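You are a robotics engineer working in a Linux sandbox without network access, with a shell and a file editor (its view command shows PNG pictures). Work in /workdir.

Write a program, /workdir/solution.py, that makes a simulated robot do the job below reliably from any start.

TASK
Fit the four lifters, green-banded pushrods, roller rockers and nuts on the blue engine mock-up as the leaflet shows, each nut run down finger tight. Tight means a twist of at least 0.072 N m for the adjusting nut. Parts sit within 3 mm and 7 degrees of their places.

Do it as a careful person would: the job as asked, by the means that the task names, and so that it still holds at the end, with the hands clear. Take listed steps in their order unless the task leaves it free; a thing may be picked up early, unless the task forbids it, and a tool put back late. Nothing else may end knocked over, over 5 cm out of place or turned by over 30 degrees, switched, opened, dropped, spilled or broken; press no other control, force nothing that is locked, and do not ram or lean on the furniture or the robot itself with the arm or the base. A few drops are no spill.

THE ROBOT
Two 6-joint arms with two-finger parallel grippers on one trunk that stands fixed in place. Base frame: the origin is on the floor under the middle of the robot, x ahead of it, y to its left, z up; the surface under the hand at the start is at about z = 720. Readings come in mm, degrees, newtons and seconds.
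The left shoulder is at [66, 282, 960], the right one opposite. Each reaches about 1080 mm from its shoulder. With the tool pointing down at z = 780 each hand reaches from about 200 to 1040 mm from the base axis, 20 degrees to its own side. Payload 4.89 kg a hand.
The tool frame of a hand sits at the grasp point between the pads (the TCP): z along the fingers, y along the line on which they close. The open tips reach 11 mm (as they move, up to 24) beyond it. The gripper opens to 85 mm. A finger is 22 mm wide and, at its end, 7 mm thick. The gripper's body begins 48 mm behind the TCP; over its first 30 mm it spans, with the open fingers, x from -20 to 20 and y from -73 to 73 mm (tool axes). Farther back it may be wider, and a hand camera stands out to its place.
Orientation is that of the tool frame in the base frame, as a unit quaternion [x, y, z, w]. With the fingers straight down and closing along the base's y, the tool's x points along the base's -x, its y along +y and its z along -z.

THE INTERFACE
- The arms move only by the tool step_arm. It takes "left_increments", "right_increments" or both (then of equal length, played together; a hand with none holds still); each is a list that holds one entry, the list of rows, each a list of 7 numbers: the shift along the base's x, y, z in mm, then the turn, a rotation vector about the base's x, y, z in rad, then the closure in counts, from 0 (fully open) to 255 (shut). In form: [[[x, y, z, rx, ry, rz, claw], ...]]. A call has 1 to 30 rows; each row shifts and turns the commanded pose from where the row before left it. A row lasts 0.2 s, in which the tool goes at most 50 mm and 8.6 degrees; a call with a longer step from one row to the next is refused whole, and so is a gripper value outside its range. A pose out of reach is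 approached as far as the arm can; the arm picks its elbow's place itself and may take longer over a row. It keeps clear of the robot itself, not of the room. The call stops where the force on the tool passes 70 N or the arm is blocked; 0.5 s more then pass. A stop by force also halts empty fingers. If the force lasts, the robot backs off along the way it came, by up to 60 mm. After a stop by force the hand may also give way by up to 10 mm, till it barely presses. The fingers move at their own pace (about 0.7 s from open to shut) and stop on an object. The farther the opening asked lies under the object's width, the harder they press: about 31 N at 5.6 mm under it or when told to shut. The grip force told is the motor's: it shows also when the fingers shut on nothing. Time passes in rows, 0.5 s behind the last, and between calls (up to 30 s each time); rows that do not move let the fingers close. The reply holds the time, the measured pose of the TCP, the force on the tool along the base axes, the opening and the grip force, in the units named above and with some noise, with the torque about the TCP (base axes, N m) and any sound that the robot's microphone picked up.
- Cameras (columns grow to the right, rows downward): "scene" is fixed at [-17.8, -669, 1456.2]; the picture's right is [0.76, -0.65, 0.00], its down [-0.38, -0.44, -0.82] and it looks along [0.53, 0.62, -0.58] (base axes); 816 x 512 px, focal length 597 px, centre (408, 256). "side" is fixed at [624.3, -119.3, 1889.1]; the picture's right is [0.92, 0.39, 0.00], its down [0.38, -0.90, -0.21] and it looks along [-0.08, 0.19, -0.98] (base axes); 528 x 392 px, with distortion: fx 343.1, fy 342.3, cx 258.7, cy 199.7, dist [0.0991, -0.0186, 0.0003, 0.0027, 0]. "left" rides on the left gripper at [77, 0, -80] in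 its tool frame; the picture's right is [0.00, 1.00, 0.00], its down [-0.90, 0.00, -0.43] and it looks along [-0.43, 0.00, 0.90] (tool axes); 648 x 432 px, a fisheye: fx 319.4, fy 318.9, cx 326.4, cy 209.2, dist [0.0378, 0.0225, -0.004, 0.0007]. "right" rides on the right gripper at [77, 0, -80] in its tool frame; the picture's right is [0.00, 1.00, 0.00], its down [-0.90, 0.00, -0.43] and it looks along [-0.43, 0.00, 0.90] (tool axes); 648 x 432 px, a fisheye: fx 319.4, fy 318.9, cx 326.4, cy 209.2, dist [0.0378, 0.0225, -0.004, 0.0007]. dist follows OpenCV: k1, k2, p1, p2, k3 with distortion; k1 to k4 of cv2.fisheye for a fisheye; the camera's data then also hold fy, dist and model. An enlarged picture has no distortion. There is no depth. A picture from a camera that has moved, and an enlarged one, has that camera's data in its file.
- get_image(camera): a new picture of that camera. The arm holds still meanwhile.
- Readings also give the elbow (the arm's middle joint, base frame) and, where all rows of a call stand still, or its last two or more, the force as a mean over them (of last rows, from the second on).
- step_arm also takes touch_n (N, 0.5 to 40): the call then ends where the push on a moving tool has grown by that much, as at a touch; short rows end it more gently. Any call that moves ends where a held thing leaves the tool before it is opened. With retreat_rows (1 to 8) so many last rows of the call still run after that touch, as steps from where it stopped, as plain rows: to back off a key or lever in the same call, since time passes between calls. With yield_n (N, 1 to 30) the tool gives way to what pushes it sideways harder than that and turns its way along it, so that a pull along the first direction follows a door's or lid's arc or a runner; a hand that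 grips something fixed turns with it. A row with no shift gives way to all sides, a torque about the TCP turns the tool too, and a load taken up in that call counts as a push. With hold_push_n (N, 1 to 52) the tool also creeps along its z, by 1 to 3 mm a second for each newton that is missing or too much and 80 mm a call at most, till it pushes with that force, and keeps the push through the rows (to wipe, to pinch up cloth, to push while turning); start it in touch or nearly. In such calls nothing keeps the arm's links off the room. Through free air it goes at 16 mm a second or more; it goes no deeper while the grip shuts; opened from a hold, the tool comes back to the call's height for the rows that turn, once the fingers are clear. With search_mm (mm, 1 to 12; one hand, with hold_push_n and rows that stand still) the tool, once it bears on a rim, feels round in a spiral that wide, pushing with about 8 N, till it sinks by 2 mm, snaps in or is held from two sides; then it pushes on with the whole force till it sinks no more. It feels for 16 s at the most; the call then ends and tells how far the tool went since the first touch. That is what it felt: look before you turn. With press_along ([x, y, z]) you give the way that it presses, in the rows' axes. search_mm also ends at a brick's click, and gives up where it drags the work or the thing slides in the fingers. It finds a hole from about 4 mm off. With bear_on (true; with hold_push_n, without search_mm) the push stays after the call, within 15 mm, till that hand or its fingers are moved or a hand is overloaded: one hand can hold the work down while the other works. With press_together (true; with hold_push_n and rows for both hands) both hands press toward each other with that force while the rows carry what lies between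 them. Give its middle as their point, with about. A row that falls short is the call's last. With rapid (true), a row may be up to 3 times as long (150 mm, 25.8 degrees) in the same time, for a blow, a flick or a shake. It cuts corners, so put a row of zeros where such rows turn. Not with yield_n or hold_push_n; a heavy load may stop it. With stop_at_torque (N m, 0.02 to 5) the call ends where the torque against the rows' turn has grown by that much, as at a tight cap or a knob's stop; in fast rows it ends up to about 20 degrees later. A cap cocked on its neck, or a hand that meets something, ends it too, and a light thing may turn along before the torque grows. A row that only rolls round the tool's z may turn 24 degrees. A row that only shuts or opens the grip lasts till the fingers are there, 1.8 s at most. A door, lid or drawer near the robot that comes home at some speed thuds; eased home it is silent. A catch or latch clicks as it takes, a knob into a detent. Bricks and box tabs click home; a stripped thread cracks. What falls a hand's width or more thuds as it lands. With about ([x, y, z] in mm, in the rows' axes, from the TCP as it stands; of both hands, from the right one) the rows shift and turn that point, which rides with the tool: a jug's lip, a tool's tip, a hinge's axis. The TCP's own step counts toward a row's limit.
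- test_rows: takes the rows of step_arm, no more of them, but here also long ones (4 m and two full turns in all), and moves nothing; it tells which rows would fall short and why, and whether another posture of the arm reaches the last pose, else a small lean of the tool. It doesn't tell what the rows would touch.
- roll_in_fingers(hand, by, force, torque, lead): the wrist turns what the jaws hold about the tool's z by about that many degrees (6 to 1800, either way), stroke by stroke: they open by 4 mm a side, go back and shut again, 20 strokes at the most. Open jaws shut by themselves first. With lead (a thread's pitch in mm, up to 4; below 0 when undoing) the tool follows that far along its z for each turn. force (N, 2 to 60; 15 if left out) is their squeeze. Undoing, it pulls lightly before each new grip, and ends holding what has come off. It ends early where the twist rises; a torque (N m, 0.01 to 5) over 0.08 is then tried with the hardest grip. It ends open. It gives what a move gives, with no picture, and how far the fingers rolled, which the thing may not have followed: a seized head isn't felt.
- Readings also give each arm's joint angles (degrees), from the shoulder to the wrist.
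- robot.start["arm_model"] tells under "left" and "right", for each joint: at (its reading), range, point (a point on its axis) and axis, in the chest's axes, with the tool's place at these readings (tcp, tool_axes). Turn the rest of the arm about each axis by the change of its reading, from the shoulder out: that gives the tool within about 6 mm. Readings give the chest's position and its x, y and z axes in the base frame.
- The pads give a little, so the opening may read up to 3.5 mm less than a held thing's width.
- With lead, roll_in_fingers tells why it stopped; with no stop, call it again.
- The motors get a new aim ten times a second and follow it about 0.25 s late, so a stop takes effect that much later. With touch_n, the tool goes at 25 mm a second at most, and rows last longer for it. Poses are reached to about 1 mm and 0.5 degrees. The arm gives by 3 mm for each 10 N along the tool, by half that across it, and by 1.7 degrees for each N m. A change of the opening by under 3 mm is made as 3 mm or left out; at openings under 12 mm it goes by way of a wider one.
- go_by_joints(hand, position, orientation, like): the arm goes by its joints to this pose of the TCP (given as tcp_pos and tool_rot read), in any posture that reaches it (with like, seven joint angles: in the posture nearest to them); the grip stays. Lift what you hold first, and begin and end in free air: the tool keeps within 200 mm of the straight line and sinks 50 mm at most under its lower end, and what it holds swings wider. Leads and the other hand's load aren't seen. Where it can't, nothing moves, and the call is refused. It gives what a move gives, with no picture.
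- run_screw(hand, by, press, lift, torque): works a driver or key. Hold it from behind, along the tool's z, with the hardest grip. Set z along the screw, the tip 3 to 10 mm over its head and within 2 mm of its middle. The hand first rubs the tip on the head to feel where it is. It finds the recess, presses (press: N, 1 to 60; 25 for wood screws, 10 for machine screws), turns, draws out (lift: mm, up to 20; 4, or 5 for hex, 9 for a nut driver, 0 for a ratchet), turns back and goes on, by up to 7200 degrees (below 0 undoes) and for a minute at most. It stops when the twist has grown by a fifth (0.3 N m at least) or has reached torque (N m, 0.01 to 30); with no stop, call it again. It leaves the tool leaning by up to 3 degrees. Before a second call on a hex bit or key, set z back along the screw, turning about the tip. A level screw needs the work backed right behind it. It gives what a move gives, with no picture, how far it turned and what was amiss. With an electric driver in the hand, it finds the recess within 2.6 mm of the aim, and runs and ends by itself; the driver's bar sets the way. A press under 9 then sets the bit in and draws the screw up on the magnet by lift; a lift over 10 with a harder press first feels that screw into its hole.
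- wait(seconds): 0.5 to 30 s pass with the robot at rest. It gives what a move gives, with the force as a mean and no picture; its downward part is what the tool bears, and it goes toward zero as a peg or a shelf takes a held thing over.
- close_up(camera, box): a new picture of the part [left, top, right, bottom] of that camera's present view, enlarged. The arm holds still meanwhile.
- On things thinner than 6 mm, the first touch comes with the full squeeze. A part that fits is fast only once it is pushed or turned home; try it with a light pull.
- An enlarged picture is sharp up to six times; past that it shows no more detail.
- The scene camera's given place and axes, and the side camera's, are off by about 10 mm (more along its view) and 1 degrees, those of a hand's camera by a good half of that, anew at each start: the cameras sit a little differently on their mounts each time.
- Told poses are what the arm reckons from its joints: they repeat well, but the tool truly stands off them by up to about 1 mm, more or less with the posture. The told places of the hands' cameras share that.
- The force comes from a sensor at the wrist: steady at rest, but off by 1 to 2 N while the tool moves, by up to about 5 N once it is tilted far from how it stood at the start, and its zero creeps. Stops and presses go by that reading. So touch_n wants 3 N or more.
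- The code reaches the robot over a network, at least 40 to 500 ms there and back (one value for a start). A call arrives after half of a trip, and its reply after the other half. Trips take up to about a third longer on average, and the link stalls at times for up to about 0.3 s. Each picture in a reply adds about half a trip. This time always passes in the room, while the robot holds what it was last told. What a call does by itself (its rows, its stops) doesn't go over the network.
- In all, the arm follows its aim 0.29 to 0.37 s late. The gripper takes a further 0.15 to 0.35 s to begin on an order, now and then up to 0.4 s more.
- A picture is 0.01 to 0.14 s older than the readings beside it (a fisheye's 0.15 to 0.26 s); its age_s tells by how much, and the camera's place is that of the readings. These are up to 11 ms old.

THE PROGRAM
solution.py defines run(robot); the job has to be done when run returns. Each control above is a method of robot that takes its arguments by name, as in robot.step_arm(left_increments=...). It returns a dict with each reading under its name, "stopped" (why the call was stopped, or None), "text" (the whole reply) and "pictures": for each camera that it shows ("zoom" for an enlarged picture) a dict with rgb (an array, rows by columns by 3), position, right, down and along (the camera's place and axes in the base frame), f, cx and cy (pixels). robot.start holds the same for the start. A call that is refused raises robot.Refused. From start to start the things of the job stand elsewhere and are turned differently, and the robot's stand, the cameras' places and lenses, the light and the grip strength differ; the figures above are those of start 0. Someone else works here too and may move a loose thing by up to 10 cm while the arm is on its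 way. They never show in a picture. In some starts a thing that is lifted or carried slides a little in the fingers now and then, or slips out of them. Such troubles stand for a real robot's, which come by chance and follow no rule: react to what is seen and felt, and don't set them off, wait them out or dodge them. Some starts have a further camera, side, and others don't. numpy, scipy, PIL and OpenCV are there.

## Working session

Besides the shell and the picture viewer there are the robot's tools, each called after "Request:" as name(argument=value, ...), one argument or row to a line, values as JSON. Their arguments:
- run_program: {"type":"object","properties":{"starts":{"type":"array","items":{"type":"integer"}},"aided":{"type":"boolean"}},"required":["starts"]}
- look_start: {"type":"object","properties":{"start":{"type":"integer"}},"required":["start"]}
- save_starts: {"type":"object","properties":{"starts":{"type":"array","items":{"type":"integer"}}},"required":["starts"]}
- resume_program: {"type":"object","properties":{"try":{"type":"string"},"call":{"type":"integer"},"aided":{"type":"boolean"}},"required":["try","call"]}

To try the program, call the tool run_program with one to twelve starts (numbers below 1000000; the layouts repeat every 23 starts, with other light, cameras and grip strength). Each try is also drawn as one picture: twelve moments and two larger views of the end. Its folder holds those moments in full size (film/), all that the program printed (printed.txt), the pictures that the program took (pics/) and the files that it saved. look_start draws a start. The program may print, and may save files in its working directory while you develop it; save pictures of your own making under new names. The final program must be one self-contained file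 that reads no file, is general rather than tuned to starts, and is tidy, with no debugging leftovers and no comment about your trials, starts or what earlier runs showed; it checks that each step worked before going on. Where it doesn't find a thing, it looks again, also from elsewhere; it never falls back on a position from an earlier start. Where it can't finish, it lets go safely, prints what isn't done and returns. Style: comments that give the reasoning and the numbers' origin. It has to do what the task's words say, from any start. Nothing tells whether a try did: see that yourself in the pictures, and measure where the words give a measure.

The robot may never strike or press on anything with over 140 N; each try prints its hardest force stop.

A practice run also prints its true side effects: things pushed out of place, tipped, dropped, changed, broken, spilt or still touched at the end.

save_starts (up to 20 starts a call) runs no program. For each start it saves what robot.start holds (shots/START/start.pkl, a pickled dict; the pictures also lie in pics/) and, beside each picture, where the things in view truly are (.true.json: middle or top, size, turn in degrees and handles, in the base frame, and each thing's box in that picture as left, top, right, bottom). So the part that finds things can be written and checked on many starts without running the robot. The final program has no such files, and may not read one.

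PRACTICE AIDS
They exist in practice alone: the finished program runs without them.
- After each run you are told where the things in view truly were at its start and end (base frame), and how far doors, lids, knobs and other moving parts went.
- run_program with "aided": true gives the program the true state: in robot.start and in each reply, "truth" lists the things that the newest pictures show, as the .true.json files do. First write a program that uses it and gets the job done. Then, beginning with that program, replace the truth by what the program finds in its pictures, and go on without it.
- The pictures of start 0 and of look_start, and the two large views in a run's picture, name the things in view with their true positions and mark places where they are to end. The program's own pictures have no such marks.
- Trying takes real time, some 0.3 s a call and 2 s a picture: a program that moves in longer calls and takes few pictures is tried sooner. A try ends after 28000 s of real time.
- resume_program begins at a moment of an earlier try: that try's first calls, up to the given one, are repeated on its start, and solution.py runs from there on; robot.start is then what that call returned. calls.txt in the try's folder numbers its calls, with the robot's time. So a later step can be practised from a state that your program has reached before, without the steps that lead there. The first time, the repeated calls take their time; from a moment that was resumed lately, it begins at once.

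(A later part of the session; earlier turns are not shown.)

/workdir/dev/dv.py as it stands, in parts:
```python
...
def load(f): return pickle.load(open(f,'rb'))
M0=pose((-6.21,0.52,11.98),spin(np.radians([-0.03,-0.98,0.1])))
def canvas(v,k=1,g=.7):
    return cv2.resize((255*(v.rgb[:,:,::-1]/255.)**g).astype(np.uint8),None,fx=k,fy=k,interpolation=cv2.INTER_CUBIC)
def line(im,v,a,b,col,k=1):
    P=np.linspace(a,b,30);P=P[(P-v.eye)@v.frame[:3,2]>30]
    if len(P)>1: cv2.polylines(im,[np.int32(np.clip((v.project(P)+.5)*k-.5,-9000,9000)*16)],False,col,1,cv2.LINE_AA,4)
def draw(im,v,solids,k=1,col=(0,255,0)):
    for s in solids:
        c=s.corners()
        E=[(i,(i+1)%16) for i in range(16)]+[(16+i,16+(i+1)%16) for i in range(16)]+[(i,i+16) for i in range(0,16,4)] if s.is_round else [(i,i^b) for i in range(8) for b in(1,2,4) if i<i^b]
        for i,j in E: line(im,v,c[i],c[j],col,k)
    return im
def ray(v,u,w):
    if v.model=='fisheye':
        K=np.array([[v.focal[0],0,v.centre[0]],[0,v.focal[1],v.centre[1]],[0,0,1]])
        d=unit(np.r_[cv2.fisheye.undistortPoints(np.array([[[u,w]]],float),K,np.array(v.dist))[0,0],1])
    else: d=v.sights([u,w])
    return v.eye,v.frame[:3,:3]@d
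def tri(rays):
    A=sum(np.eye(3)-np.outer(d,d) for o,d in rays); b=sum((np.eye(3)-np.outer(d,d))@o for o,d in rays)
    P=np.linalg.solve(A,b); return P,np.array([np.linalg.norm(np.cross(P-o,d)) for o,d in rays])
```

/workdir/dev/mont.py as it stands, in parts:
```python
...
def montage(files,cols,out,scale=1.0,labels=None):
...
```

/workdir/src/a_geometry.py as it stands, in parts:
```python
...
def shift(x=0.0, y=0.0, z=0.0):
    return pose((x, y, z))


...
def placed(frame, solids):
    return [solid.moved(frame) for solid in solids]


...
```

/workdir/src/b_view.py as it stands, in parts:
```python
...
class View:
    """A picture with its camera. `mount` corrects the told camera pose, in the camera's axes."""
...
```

```bash
cd /workdir; cat dev/xlib.py; cat dev/dv.py; cat dev/ba1.py; cat dev/mont.py; cat dev/e5.py
```

```text
import numpy as np, cv2, pickle, time
from scipy.spatial.transform import Rotation as Rot
def unit(v):
    v=np.asarray(v,float); return v/np.linalg.norm(v)
class X:
    def __init__(s,robot):
        s.r=robot; s.last=robot.start; s.claw={'left':0,'right':0}; s.n=0
    def pose(s,h):
        return np.array(s.last[h+'_tcp_pos'],float), Rot.from_quat(s.last[h+'_tool_rot']).as_matrix()
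    def rows(s,h,rows,**k):
        s.last=s.r.step_arm(**{h+'_increments':[[list(map(float,r)) for r in rows]]},**k)
        return s.last
    def move(s,h,p,R=None,step=45,astep=8,**k):
        p0,R0=s.pose(h)
        if R is None: R=R0
        d=np.asarray(p,float)-p0; rv=Rot.from_matrix(R@R0.T).as_rotvec()
        n=max(1,int(np.ceil(np.linalg.norm(d)/step)),int(np.ceil(np.degrees(np.linalg.norm(rv))/astep)))
        rows=[[*(d/n),*(rv/n),s.claw[h]]]*n
        for i in range(0,n,30):
            o=s.rows(h,rows[i:i+30],**k)
            if o['stopped']: break
        return o
    def grip(s,h,c):
        s.claw[h]=c
        return s.rows(h,[[0,0,0,0,0,0,c]])
    def pic(s,cam,name,box=None):
        o=s.r.get_image(camera=cam) if box is None else s.r.close_up(camera=cam,box=[int(b) for b in box])
        p=dict(o['pictures'][cam if box is None else 'zoom'])
        p['read']={k:v for k,v in s.last.items() if k not in('pictures','text')}
        p['truth']=o.get('truth'); p['box']=box;p['cam']=cam
        pickle.dump(p,open(name+'.pkl','wb'))
        cv2.imwrite(name+'.png',p['rgb'][:,:,::-1])
        return o
CAMP=np.array([77,0,-80.]); CAMR=np.array([[0,1,0],[-.903,0,-.43],[-.43,0,.903]]).T
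def look(target,along,dist,right=(0,1,0)):
    a=unit(along); r=np.array(right,float); r=unit(r-a*(r@a)); d=np.cross(a,r)
    Rc=np.array([r,d,a]).T; u,_,vt=np.linalg.svd(Rc@CAMR.T); R=u@vt
    return np.array(target,float)-a*dist-R@CAMP,R
def down(yaw=0):
    return Rot.from_euler('z',yaw,degrees=True).as_matrix()@np.diag([-1.,1,-1])
np.set_printoptions(precision=1,suppress=True,linewidth=150)
def zb(x,h,name,half,c=(326,209)):
    return x.pic(h,name,[c[0]-half,c[1]-half,c[0]+half,c[1]+half])
def rot(ax,deg): return Rot.from_euler(ax,deg,degrees=True).as_matrix()
def tilt(t,az=0): return rot('z',az)@rot('y',-t)@down()
def goto(x,h,p,R,off=0):
    p=np.array(p,float)-R[:,2]*off
    x.move(h,p,R); x.rows(h,[[0,0,0,0,0,0,x.claw[h]]]*1); return x.move(h,p,R)
def tr(x,name,p):
    T=[t for t in x.last['truth'] if name in t['name']]
    t=min(T,key=lambda t:np.linalg.norm(np.array(t['centre'])-p)); return f"{t['centre']} {t['yaw']} {t['tilt']}"
def st(x,h,tag,name=None):
    o=x.last
    ex={k:str(v)[:70] for k,v in o.items() if not k.startswith(('left_','right_','chest')) and k not in('truth','text','pictures','clock','stopped') and 'allow' not in k and v}
    print(tag,o[h+'_tcp_pos'],'F',o[h+'_ft_force'],'T',o[h+'_ft_torque'],'gap',o[h+'_finger_gap'],o[h+'_gripper_force'],tr(x,name,o[h+'_tcp_pos']) if name else '',ex or '')
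def gap(g): return int(round((85-g)*3))
def ik(h,p,R):
    M=np.diag([1,1 if h=='left' else -1,1.]);p=M@p;R=M@R@M
    P=p-242*R[:,2]-[60,420,960];rho=np.hypot(*P[:2]);psi=np.arctan2(P[1],P[0])+np.arcsin(134/rho)
    A=rot('z',-np.degrees(psi))@R@np.diag([-1,1,-1.]);a,dl,q6=Rot.from_matrix(A).as_euler('YXZ')
    r=np.sqrt(rho**2-134**2)-100*np.cos(a);z=P[2]+100*np.sin(a)
    q3=np.arccos((r*r+z*z-425**2-392**2)/(2*425*392));q2=np.arctan2(r,z)-np.arctan2(392*np.sin(q3),425+392*np.cos(q3))
    return np.degrees([-psi,q2,q3,q2+q3-a,np.pi/2+dl,q6])
import glob,pickle,sys,time,os,json
sys.path.insert(0,'/workdir/dev')
for _f in sorted(glob.glob('/workdir/src/*.py')): exec(compile(open(_f).read(),_f,'exec'))
from mont import montage
np.set_printoptions(precision=2,suppress=True,linewidth=170)
def load(f): return pickle.load(open(f,'rb'))
M0=pose((-6.21,0.52,11.98),spin(np.radians([-0.03,-0.98,0.1])))
def canvas(v,k=1,g=.7):
    return cv2.resize((255*(v.rgb[:,:,::-1]/255.)**g).astype(np.uint8),None,fx=k,fy=k,interpolation=cv2.INTER_CUBIC)
def line(im,v,a,b,col,k=1):
    P=np.linspace(a,b,30);P=P[(P-v.eye)@v.frame[:3,2]>30]
    if len(P)>1: cv2.polylines(im,[np.int32(np.clip((v.project(P)+.5)*k-.5,-9000,9000)*16)],False,col,1,cv2.LINE_AA,4)
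def draw(im,v,solids,k=1,col=(0,255,0)):
    for s in solids:
        c=s.corners()
        E=[(i,(i+1)%16) for i in range(16)]+[(16+i,16+(i+1)%16) for i in range(16)]+[(i,i+16) for i in range(0,16,4)] if s.is_round else [(i,i^b) for i in range(8) for b in(1,2,4) if i<i^b]
        for i,j in E: line(im,v,c[i],c[j],col,k)
    return im
def ray(v,u,w):
    if v.model=='fisheye':
        K=np.array([[v.focal[0],0,v.centre[0]],[0,v.focal[1],v.centre[1]],[0,0,1]])
        d=unit(np.r_[cv2.fisheye.undistortPoints(np.array([[[u,w]]],float),K,np.array(v.dist))[0,0],1])
    else: d=v.sights([u,w])
    return v.eye,v.frame[:3,:3]@d
def tri(rays):
    A=sum(np.eye(3)-np.outer(d,d) for o,d in rays); b=sum((np.eye(3)-np.outer(d,d))@o for o,d in rays)
    P=np.linalg.solve(A,b); return P,np.array([np.linalg.norm(np.cross(P-o,d)) for o,d in rays])
import pickle,numpy as np,cv2
from scipy.spatial.transform import Rotation as Rot
from scipy.optimize import least_squares
np.set_printoptions(precision=2,suppress=True,linewidth=150)
fs,P,M0=pickle.load(open('tmp/ba0.pkl','rb'))
R=np.array([p['R'] for p in P]);C=np.array([p['position'] for p in P])
fish=np.array([p.get('model')=='fisheye' for p in P])
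for name,sel in (('zoom',~fish[M0[:,0]]&~fish[M0[:,1]]),('fish',fish[M0[:,0]]&fish[M0[:,1]]),('all',M0[:,0]>=0)):
    M=M0[sel]
    la=np.array([P[i]['r'][x] for i,j,x,y in M]);lb=np.array([P[j]['r'][y] for i,j,x,y in M])
    def f(x,full=False):
        Rc=R@Rot.from_rotvec(np.radians(x[:3])).as_matrix();Cc=C+R@x[3:6]
        ra=np.einsum('nij,nj->ni',Rc[M[:,0]],la);rb=np.einsum('nij,nj->ni',Rc[M[:,1]],lb);B=Cc[M[:,1]]-Cc[M[:,0]]
        n=np.cross(ra,rb);s=np.linalg.norm(n,axis=1);g=(n*B).sum(1)/s
        if full:
            t=(np.cross(B,rb)*n).sum(1)/s**2;return g,Cc[M[:,0]]+ra*t[:,None]
        return g
    x=np.zeros(6)
    for sc in (3,1,.4): x=least_squares(f,x,loss='cauchy',f_scale=sc).x
    g,X=f(x,True);print(name,len(M),x,'med',np.median(abs(f(0*x))),np.median(abs(g)))
    t=(abs(g)<.6)&(abs(X[:,2]-720)<6);print(' table',t.sum(),np.percentile(X[t,2],[16,50,84]))
    if name=='zoom':
      for i,j in sorted(set(map(tuple,M[:,:2]))):
        k=(M[:,0]==i)&(M[:,1]==j)
        if k.sum()>25: print('   ',fs[i][16:],fs[j][16:],k.sum(),np.percentile(g[k],[16,50,84]), np.median(X[k&t,2]).round(1) if (k&t).sum()>5 else '')
import sys,cv2,numpy as np
def montage(files,cols,out,scale=1.0,labels=None):
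    ims=[cv2.imread(f) if isinstance(f,str) else f for f in files]
    ims=[cv2.resize(i,None,fx=scale,fy=scale,interpolation=cv2.INTER_AREA if scale<1 else cv2.INTER_CUBIC) for i in ims]
    h=max(i.shape[0] for i in ims);w=max(i.shape[1] for i in ims)
    rows=(len(ims)+cols-1)//cols
    M=np.zeros((rows*h,cols*w,3),np.uint8)
    for k,i in enumerate(ims):
        r,c=divmod(k,cols);M[r*h:r*h+i.shape[0],c*w:c*w+i.shape[1]]=i
        l=labels[k] if labels else (files[k][-22:] if isinstance(files[k],str) else str(k))
        cv2.putText(M,l,(c*w+3,r*h+12),0,0.4,(0,255,255),1)
    cv2.imwrite(out,M)
if __name__=='__main__':
    montage(sys.argv[4:],int(sys.argv[2]),sys.argv[1],float(sys.argv[3]))
def run(robot):
    x=X(robot);h='right'
    x.move('left',[450,330,1100],down(-80))
    x.move('left',*look([518,96,985],[0,-1,-.25],300,(1,0,0)));x.grip('left',0)
    x.move(h,[600,-250,1100],down())
    R=tilt(-15,-43);x.claw[h]=gap(38)
    O=np.array([707.8,-156.2,735.5])
    goto(x,h,O+[0,0,150],R,13);goto(x,h,O+[0,0,50],R,13);zb(x,h,'rk_pre',90)
    goto(x,h,O,R,13);st(x,h,'down','rocker')
    x.grip(h,255);st(x,h,'grip','rocker')
    goto(x,h,O+[0,0,150],R,13);st(x,h,'up','rocker');zb(x,h,'rk_own',130,(326,270))
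    x.move(h,[650,-200,1060],R)
    R=tilt(30)
    for dx,dy in ((0,0),(0,1),(0,2),(-2,0),(2,0),(0,-3),(0,0)):
        goto(x,h,[518+dx,96+dy,1016],R,13);st(x,h,f'above {dx} {dy}','rocker')
        if (dx,dy)==(0,0): zb(x,h,'rk_above',130,(326,240));zb(x,'left','rk_side',70)
        x.rows(h,[[0,0,-2,0,0,0,255]]*25,touch_n=5);st(x,h,'  touch','rocker')
        if (dx,dy) in((0,-3),(0,0)):
            x.rows(h,[[0,0,0,0,0,0,255]]*5,hold_push_n=6,search_mm=4,press_along=[0,0,-1]) if x.pose(h)[0][2]>990 else 0;st(x,h,'  search','rocker')
        p,_=x.pose(h)
        if (dx,dy)==(0,0):zb(x,'left','rk_side2',70);print(tr(x,'green',p))
        x.move(h,[p[0],p[1],1030],R)
    x.rows(h,[[0,0,-2,0,0,0,255]]*28,touch_n=5);st(x,h,'  touch','rocker')
    x.rows(h,[[0,0,0,0,0,0,255]]*5,hold_push_n=6,search_mm=4,press_along=[0,0,-1]) if x.pose(h)[0][2]>990 else 0;st(x,h,'  search','rocker')
    x.grip(h,gap(31));st(x,h,'open','rocker')
    p,_=x.pose(h);x.move(h,p-70*R[:,2]);st(x,h,'back','rocker');print(tr(x,'green',p))
    zb(x,'left','rk_side3',50);zb(x,h,'rk_done',90)
    x.move(h,*look([518,96,990],[0,0,-1],190));zb(x,h,'rk_top',75)
```

View /workdir/start0/pics/000_scene.png

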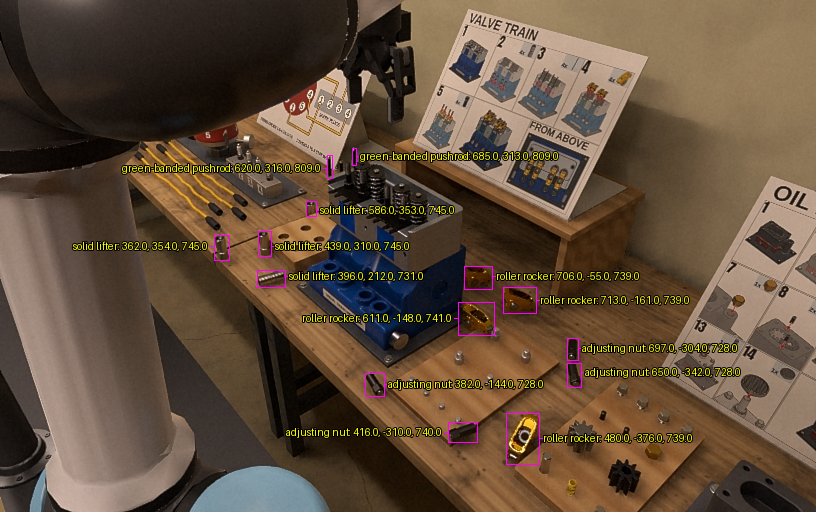

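```bash
cd /workdir; ls shots/0/pics; python dev/mont.py tmp/m.png 3 0.8 $(for i in 0 1 2 3 4 5 6 7 8 9 10 11; do echo shots/$i/pics/000_scene.png; done); ls runs/005_start0 | head -150 | tr '\n' ' '
```

```text
000_left.json
000_left.png
000_left.true.json
000_right.json
000_right.png
000_right.true.json
000_scene.json
000_scene.png
000_scene.true.json
000_side.json
000_side.png
000_side.true.json
calls.txt film film.png l_a0.pkl l_a0.png l_a1.pkl l_a1.png l_b0.pkl l_b0.png l_b1.pkl l_b1.png l_b2.pkl l_b2.png l_r0.pkl l_r0.png l_r1.pkl l_r1.png pics printed.txt r_e0.pkl r_e0.png r_e1.pkl r_e1.png r_e10.pkl r_e10.png r_e2.pkl r_e2.png r_e3.pkl r_e3.png r_e4.pkl r_e4.png r_e5.pkl r_e5.png r_e6.pkl r_e6.png r_e7.pkl r_e7.png r_e8.pkl r_e8.png r_e9.pkl r_e9.png r_k0.pkl r_k0.png r_k1.pkl r_k1.png r_k2.pkl r_k2.png r_k3.pkl r_k3.png r_k4.pkl r_k4.png r_k5.pkl r_k5.png r_k6.pkl r_k6.png r_k7.pkl r_k7.png r_k8.pkl r_k8.png r_n0.pkl r_n0.png r_n1.pkl r_n1.png r_n2.pkl r_n2.png r_s00.pkl r_s00.png r_s01.pkl r_s01.png r_s02.pkl r_s02.png r_s03.pkl r_s03.png r_s04.pkl r_s04.png r_s05.pkl r_s05.png r_s06.pkl r_s06.png r_s07.pkl r_s07.png r_s08.pkl r_s08.png r_s09.pkl r_s09.png r_s10.pkl r_s10.png r_s11.pkl r_s11.png r_sz00.pkl r_sz00.png r_sz01.pkl r_sz01.png r_sz02.pkl r_sz02.png r_sz03.pkl r_sz03.png r_sz04.pkl r_sz04.png r_sz05.pkl r_sz05.png r_sz06.pkl r_sz06.png r_sz07.pkl r_sz07.png r_sz08.pkl r_sz08.png r_sz09.pkl r_sz09.png r_sz10.pkl r_sz10.png r_sz11.pkl r_sz11.png solution.py 
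```

View /workdir/tmp/m.png

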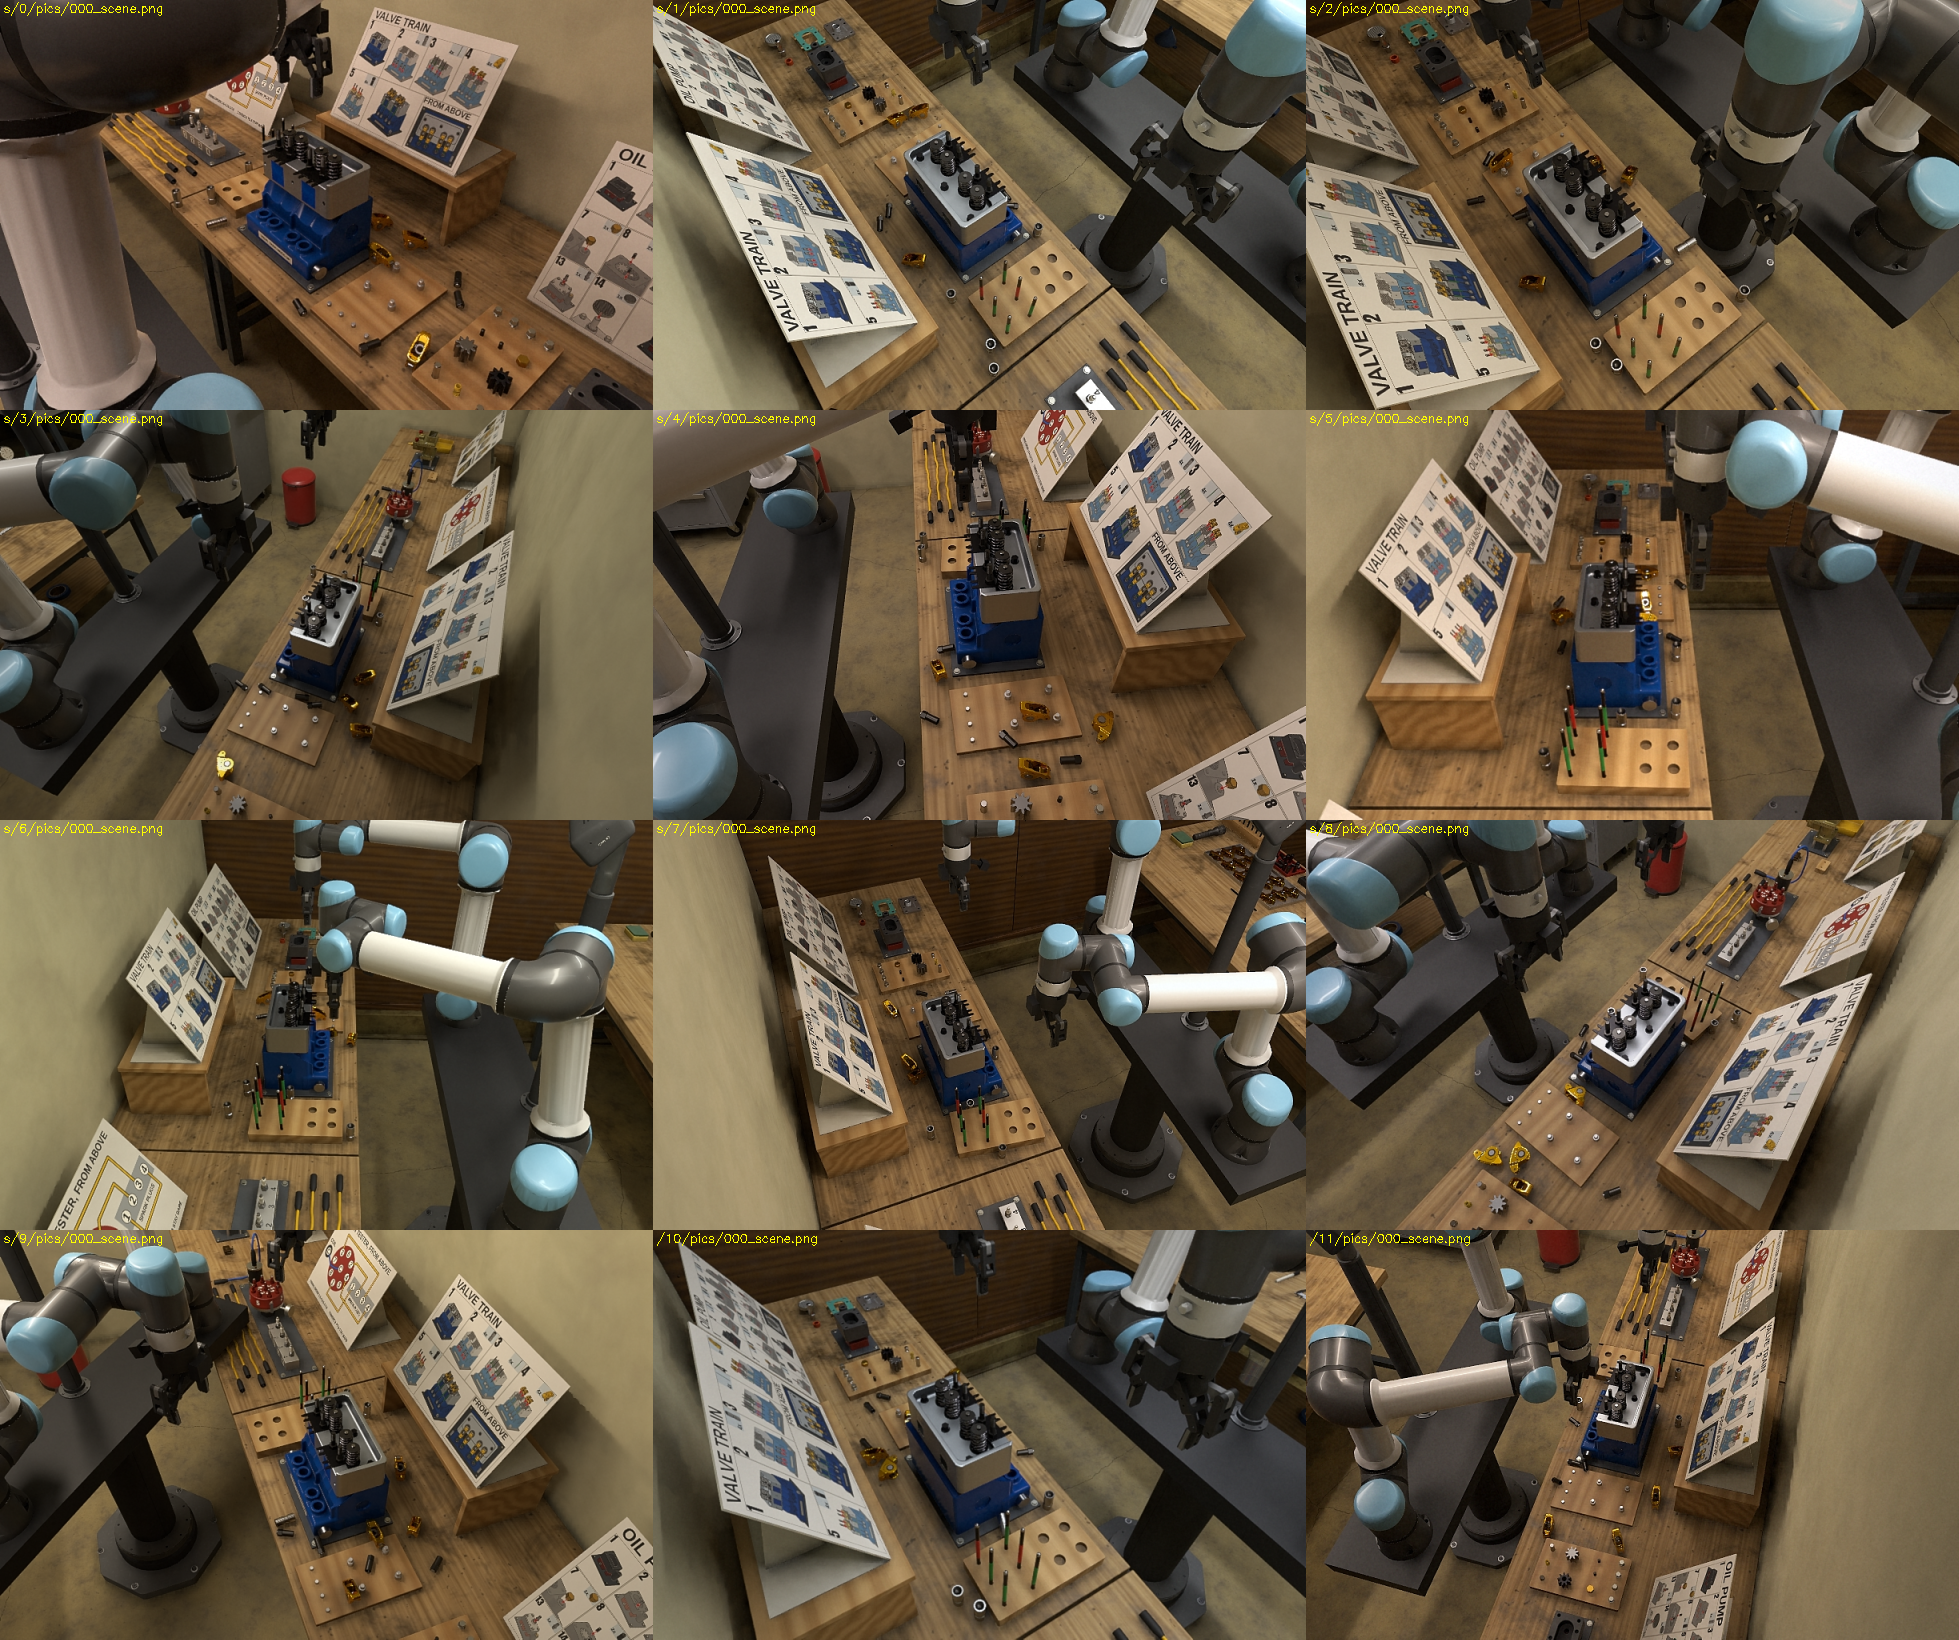

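```bash
cd /workdir; cat > tmp/t.py <<'E'
exec(open('dev/dv.py').read())
E=shift(518,20,720)
S=[box((262,440),(-200,200),(0,130))]
ims=[];L=[]
for i in range(12):
    v=View(load(f'runs/005_start0/r_s{i:02d}.pkl'),M0); print(i,v.eye,v.frame[:3,2])
for f in sorted(glob.glob('runs/004_start0/*.pkl')):
    p=load(f)
    if 'rgb' in p:
        v=View(p,M0); print(f,p.get('cam'),p.get('model'),v.eye,v.frame[:3,2])
E
python tmp/t.py
```

```text
0 [ 422.6 -526.2 1186.6] [ 0.08 -0.02 -1.  ]
1 [ 623.31 -526.24 1186.81] [ 0.08 -0.02 -1.  ]
2 [ 624.31 -386.1  1187.34] [ 0.1  -0.01 -1.  ]
3 [ 427.1  -385.51 1186.49] [ 0.09 -0.01 -1.  ]
4 [ 419.98 -256.23 1187.15] [ 0.07 -0.01 -1.  ]
5 [ 619.18 -255.14 1186.25] [ 0.07 -0.01 -1.  ]
6 [ 625.1  -126.8  1186.65] [ 0.09 -0.01 -1.  ]
7 [ 424.84 -125.53 1186.25] [ 0.09 -0.01 -1.  ]
8 [ 419.9    13.81 1186.02] [ 0.07 -0.01 -1.  ]
9 [ 619.79   12.53 1186.65] [ 0.08 -0.02 -1.  ]
10 [ 619.16   55.57 1184.88] [ 0.08 -0.01 -1.  ]
11 [ 423.95  143.36 1186.38] [ 0.08 -0.02 -1.  ]
runs/004_start0/front.pkl right fisheye [ 320.86   52.69 1068.91] [ 0.71 -0.02 -0.71]
runs/004_start0/frontz.pkl right None [ 321.05   52.89 1068.91] [ 0.71 -0.02 -0.71]
runs/004_start0/leaf.pkl right fisheye [ 523.71   53.38 1224.65] [ 0.8  -0.02 -0.6 ]
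runs/004_start0/leaf0.pkl right None [ 523.61   53.38 1224.66] [ 0.8  -0.02 -0.6 ]
runs/004_start0/leaf1.pkl right None [ 523.7    53.27 1224.75] [ 0.8  -0.02 -0.6 ]
runs/004_start0/leaf2.pkl right None [ 523.7    53.27 1224.75] [ 0.8  -0.02 -0.6 ]
runs/004_start0/leaf3.pkl right None [ 523.7    53.27 1224.75] [ 0.8  -0.02 -0.6 ]
runs/004_start0/leaf4.pkl right None [ 523.7    53.27 1224.75] [ 0.8  -0.02 -0.6 ]
runs/004_start0/leaf5.pkl right None [ 523.7    53.27 1224.75] [ 0.8  -0.02 -0.6 ]
runs/004_start0/side.pkl right fisheye [ 566.94 -233.62 1051.03] [ 0.02  0.8  -0.6 ]
runs/004_start0/sidez.pkl right None [ 566.85 -233.63 1051.03] [ 0.02  0.8  -0.6 ]
runs/004_start0/top.pkl right fisheye [ 559.07   51.85 1168.69] [ 0.   -0.01 -1.  ]
runs/004_start0/topz.pkl right None [ 559.07   51.85 1168.69] [ 0.   -0.01 -1.  ]
```

```bash
cd /workdir; cat > tmp/t.py <<'E'
exec(open('dev/dv.py').read())
E=shift(518,20,720)
S=[box((250,440),(-200,200),(0,130))]
ims=[]
def grid(im,k):
    for x in range(0,700,50):
        cv2.line(im,(int(x*k),0),(int(x*k),8),(255,255,255));cv2.putText(im,str(x),(int(x*k),24),0,.4,(255,255,255))
        cv2.line(im,(0,int(x*k)),(8,int(x*k)),(255,255,255));cv2.putText(im,str(x),(10,int(x*k)),0,.4,(255,255,255))
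    return im
for f in ['runs/005_start0/r_s06.pkl','runs/005_start0/r_s10.pkl','runs/004_start0/leaf.pkl','runs/004_start0/side.pkl']:
    v=View(load(f),M0); ims.append(draw(canvas(v,1.5),v,placed(E,S),1.5))
montage(ims,2,'tmp/m.png')
E
python tmp/t.py
```

```text
(no output)
```

View /workdir/tmp/m.png

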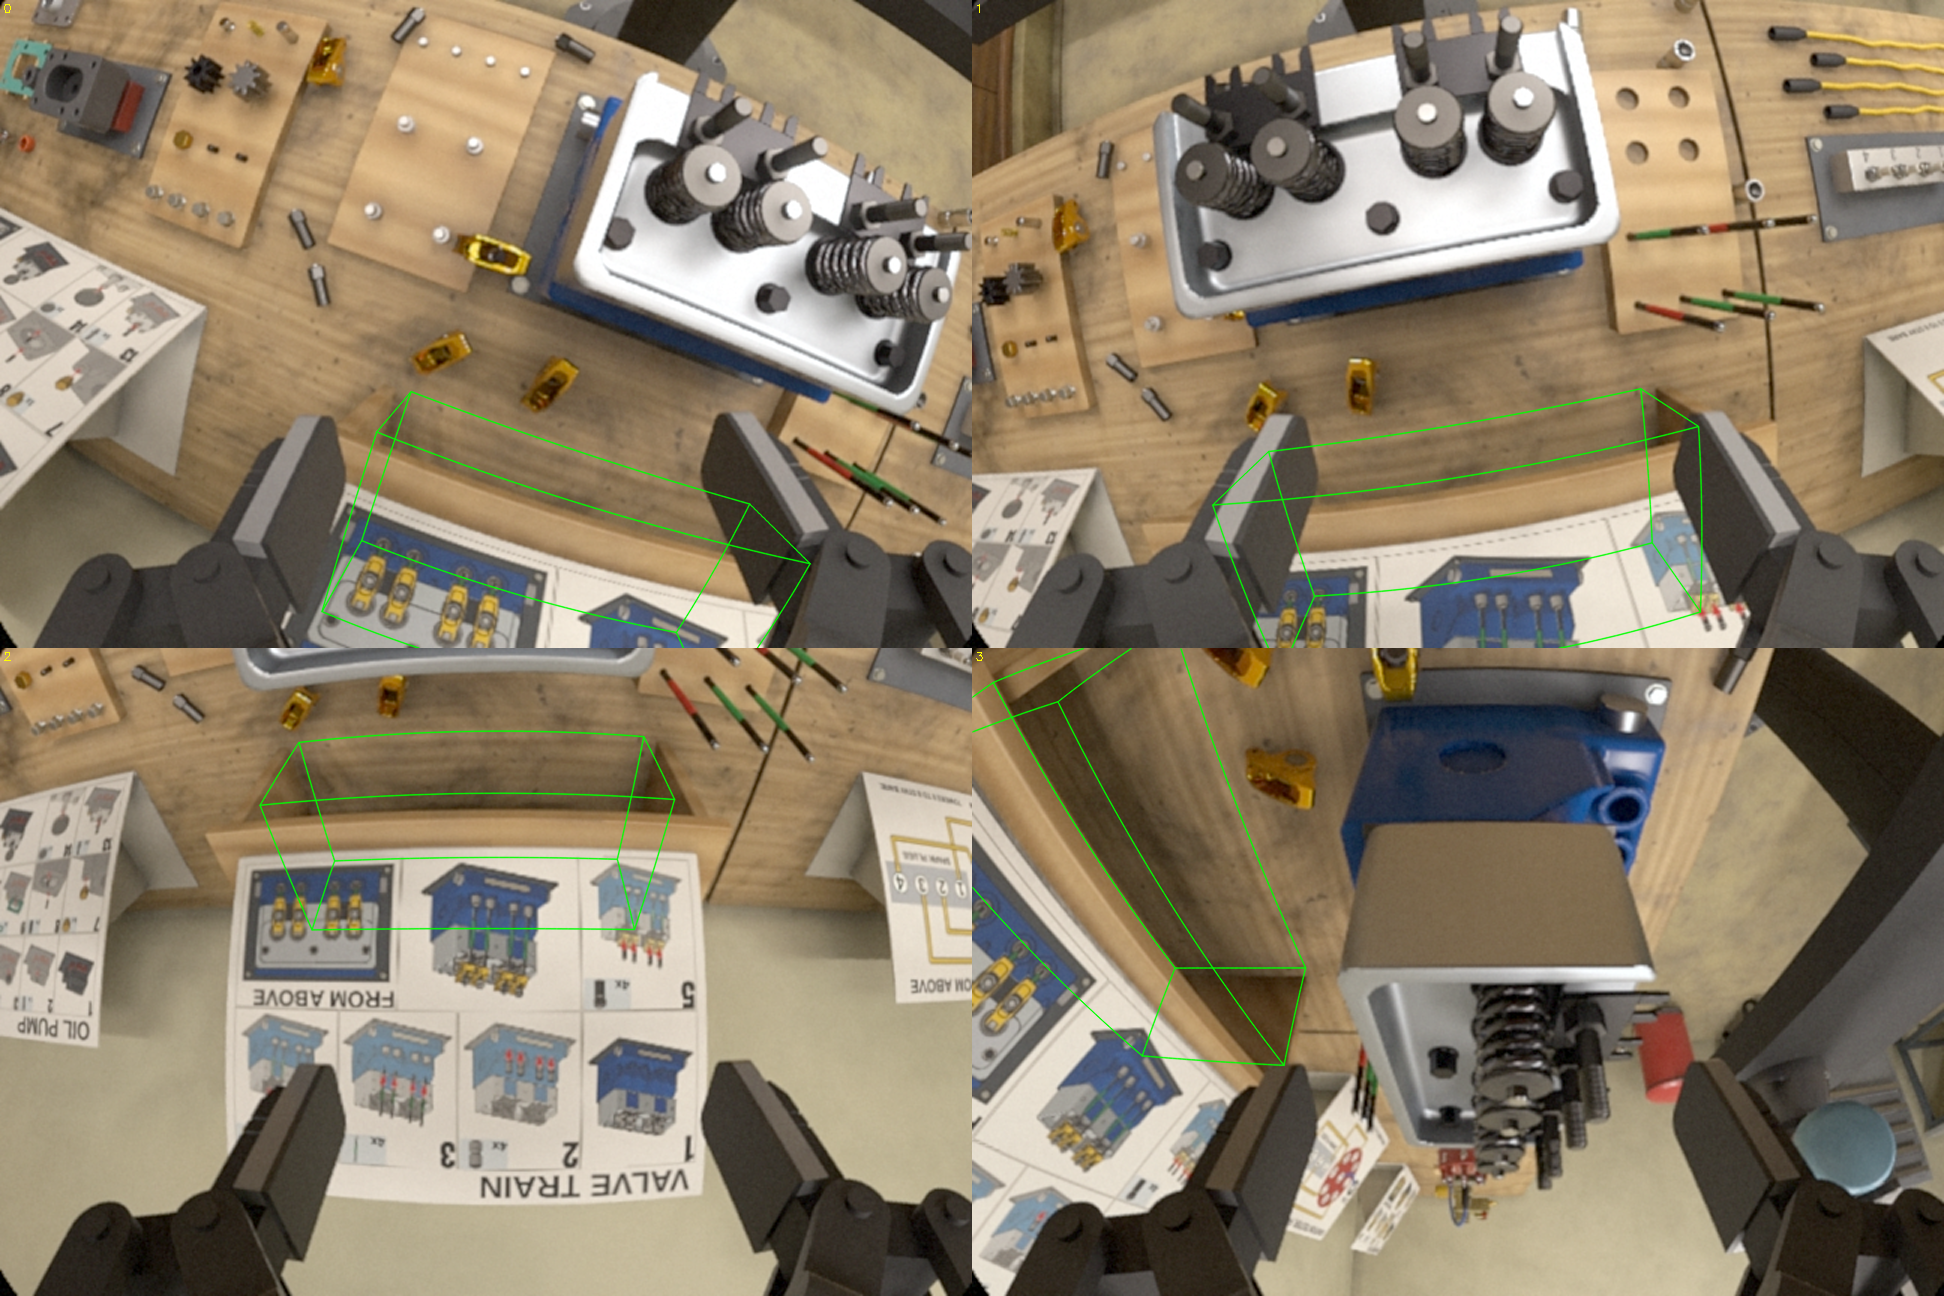

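```bash
cd /workdir; cat > tmp/t.py <<'E'
exec(open('dev/dv.py').read())
V=[View(load(f),M0) for f in ['runs/005_start0/r_s06.pkl','runs/005_start0/r_s10.pkl','runs/004_start0/leaf.pkl','runs/004_start0/side.pkl']]
sc=View(load('shots/0/start.pkl')['pictures']['scene'])
def r(i,x,y): return ray(V[i],(x-972*(i%2))/1.5,(y-648*(i//2))/1.5)
def s(x,y): return ray(sc,x,y)
def z(R,h=720): o,d=R; return o+d*(h-o[2])/d[2]
O=np.array([518,20,720])
def show(n,rs):
    P,e=tri(rs); print(n,P-O,e)
show('shelf top L',[r(2,727,828),r(1,1775,425)])
show('shelf top R',[r(2,207,833),s(573,236)])
show('leaf BR',[r(2,238,854),s(568,220),r(0,347,484)])
show('leaf BL',[r(2,697,853),s(411,173)])
show('leaf TR',[r(2,218,1194),s(648,55)])
show('leaf TL',[r(2,702,1192),s(467,9)])
show('oil leaf BL',[r(2,134,772),r(0,206,307),r(1,1097,469)])
show('oil leaf TL',[r(2,98,1047),s(772,177)])
print('oil foot',z(r(0,176,475))-O)
show('test leaf BR',[r(2,862,773),r(1,1864,340)])
print('test foot',z(r(2,806,877))-O)
print('shelf feet',z(r(2,284,742))-O,z(r(2,660,738))-O,z(r(0,390,388))-O,z(r(1,1655,390))-O)
print('bench back',z(r(2,740,905))-O,z(r(2,150,910))-O)
print('tray',z(r(0,242,246),732)-O,z(r(0,148,212),732)-O,z(r(0,328,20),732)-O)
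print('tester',z(r(1,1806,136),725)-O,z(r(1,1822,240),725)-O)
print('boots',[ (z(r(1,*q),728)-O).round() for q in((1768,33),(1810,59),(1784,86),(1822,111))])
print('rack',[ (z(r(1,*q),750)-O).round() for q in((1612,331),(1712,70))])
E
python tmp/t.py
```

```text
shelf top L [239.51 232.72 186.69] [1.21 1.21]
shelf top R [ 236.67 -229.94  181.09] [4.18 4.18]
leaf BR [ 261.86 -199.87  189.97] [3.77 5.33 5.2 ]
leaf BL [332.38 275.17  79.82] [21.3 21.3]
leaf TR [ 394.25 -204.78  454.34] [7.57 7.57]
leaf TL [390.22 199.2  449.04] [0.55 0.55]
oil leaf BL [ 250.47 -445.42    7.94] [2.24 2.31 0.82]
oil leaf TL [ 419.1  -436.16  315.77] [6.05 6.05]
oil foot [ 471.45 -447.55    0.  ]
test leaf BR [266.97 533.12 -14.64] [1.19 1.19]
test foot [456.54 522.84   0.  ]
shelf feet [ 248.2  -218.07    0.  ] [250.94 220.67   0.  ] [ 254.93 -220.8     0.  ] [255.77 216.53   0.  ]
bench back [526.87 428.04   0.  ] [ 528.41 -588.39    0.  ]
tray [ 170.13 -420.33   12.  ] [ 172.81 -561.22   12.  ] [ -89.15 -421.36   12.  ]
tester [  8.32 457.16   5.  ] [129.85 454.08   5.  ]
boots [array([-118.,  437.,    8.]), array([-86., 492.,   8.]), array([-52., 439.,   8.]), array([-20., 489.,   8.])]
rack [array([179., 168.,  30.]), array([-64., 329.,  30.])]
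```

```bash
cd /workdir; python - <<'E'
import json
for t in json.load(open('shots/0/pics/000_side.true.json')): print({k:v for k,v in t.items() if k!='box'})
E
tail -5 runs/008_start0/calls.txt | cut -c1-300; sed -n 95,101p runs/008_start0/calls.txt | cut -c1-200; tail -20 runs/008_start0/printed.txt | cut -c1-250
```

```text
95 124.3 s step_arm
96 125.5 s step_arm
97 125.8 s close_up
98 126.2 s close_up
99 128.6 s step_arm
95 124.3 s step_arm
96 125.5 s step_arm
97 125.8 s close_up
98 126.2 s close_up
99 128.6 s step_arm
  touch [457.4, 94.5, 847.8] F [0.1, 0.4, -1.0] T [0.1, 0.08, 0.01] gap 21.6 30.8 [465.0, 95.0, 818.0] -123.0 0 {'stopped in row 3 (left hand)': 'the force on the tool changed by as much as was asked; the commanded p'}
above 3 0 [459.6, 96.2, 848.5] F [-2.9, -2.2, 2.0] T [-0.06, 0.23, -0.03] gap 21.6 31.4 [467.0, 96.0, 819.0] -123.0 0 
  touch [459.7, 96.9, 848.6] F [-1.6, -0.8, -0.5] T [-0.06, 0.11, -0.04] gap 21.6 30.7 [467.0, 97.0, 819.0] -123.0 0 {'stopped in row 3 (left hand)': 'the force on the tool changed by as much as was asked; the commanded p'}
above -3 0 [454.5, 97.0, 848.8] F [7.3, -1.5, 4.1] T [0.02, -0.19, 0.0] gap 21.6 30.8 [462.0, 97.0, 819.0] -123.0 1 
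  touch [453.7, 97.7, 848.9] F [1.0, -0.1, 1.5] T [-0.04, 0.03, -0.04] gap 21.6 30.8 [461.0, 98.0, 819.0] -123.0 1 {'stopped in row 3 (left hand)': 'the force on the tool changed by as much as was asked; the commanded p'}
above 0 5 [457.2, 101.8, 849.1] F [-1.7, -1.6, 7.6] T [-0.03, 0.18, 0.0] gap 21.6 30.4 [465.0, 102.0, 819.0] -123.0 1 
  touch [457.4, 101.9, 848.8] F [0.1, 0.1, -0.1] T [0.01, 0.09, -0.02] gap 21.6 30.9 [465.0, 102.0, 819.0] -123.0 0 {'stopped in row 3 (left hand)': 'the force on the tool changed by as much as was asked; the commanded p'}
  search [457.4, 95.9, 821.2] F [0.2, -0.7, 0.5] T [0.09, 0.18, 0.05] gap 21.6 31.5 [465.0, 96.0, 791.0] -123.0 0 {'the left tool went since the first touch': '[-0.7, -6.2, -28.0]', 'stopped in row 5 (left hand)': 'it sank and bears again, or is held
above 0 0 [457.8, 97.3, 848.1] F [0.4, 0.1, -1.3] T [0.0, 0.07, -0.03] gap 21.6 30.9 [465.0, 98.0, 818.0] -123.0 0 
  touch [457.6, 96.3, 847.3] F [0.4, -0.1, -1.4] T [0.02, 0.09, -0.03] gap 21.6 30.5 [465.0, 97.0, 817.0] -123.0 0 {'stopped in row 4 (left hand)': 'the force on the tool changed by as much as was asked; the commanded p'}
  touch [457.4, 96.5, 841.3] F [0.1, -0.6, -1.1] T [0.02, 0.07, 0.0] gap 21.6 30.5 [465.0, 96.0, 811.0] -123.0 0 {'stopped in row 5 (left hand)': 'the force on the tool changed by as much as was asked; the commanded p'}
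open [457.1, 97.9, 841.5] F [0.5, -0.2, 0.0] T [0.03, 0.11, -0.01] gap 29.9 0.1 [465.0, 96.0, 791.0] -123.0 0 
back [423.0, 97.3, 890.4] F [0.1, 0.0, 0.0] T [0.02, 0.07, -0.02] gap 29.9 0.0 [465.0, 96.0, 791.0] -123.0 0 
grip [620.1, 315.5, 894.6] F [0.0, -0.2, 0.4] T [0.01, 0.01, 0.0] gap 8.1 30.8 [619.0, 315.0, 809.0] -93.0 1 
up [619.6, 316.1, 953.4] F [0.2, -0.2, -0.8] T [0.03, 0.05, 0.0] gap 8.1 30.9 [619.0, 316.0, 868.0] -93.0 1 
above [463.6, 96.8, 990.0] F [0.0, -0.3, -0.5] T [0.03, 0.02, 0.01] gap 8.1 30.9 [463.0, 97.0, 904.0] -93.0 1 
  touch [464.4, 96.4, 981.5] F [0.1, -0.1, 0.6] T [-0.01, -0.07, 0.02] gap 8.1 31.2 [464.0, 96.0, 896.0] -93.0 1 {'stopped in row 7 (left hand)': 'the force on the tool changed by as much as was asked; the commanded p'}
lean [490.1, 96.5, 979.7] F [-1.2, -2.8, 0.1] T [-0.03, -0.09, 0.01] gap 8.1 30.3 [476.0, 96.0, 895.0] -93.0 10 
open [490.1, 96.6, 979.6] F [-0.5, -0.4, -0.2] T [0.05, -0.06, 0.0] gap 19.5 0.1 [480.0, 96.0, 894.0] -93.0 11 
back [499.6, 97.6, 1038.9] F [-0.2, -0.6, -0.4] T [0.08, -0.02, 0.0] gap 19.5 0.0 [480.0, 96.0, 894.0] -93.0 11 Traceback (most recent call last):
  File "<stdin>", line 2, in <module>
AttributeError: 'str' object has no attribute 'items'
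```

```bash
cd /workdir; python dev/mont.py tmp/m.png 3 0.9 runs/005_start0/r_k{0,1,2,3,4,5,6,7,8}.png
```

```text
(no output)
```

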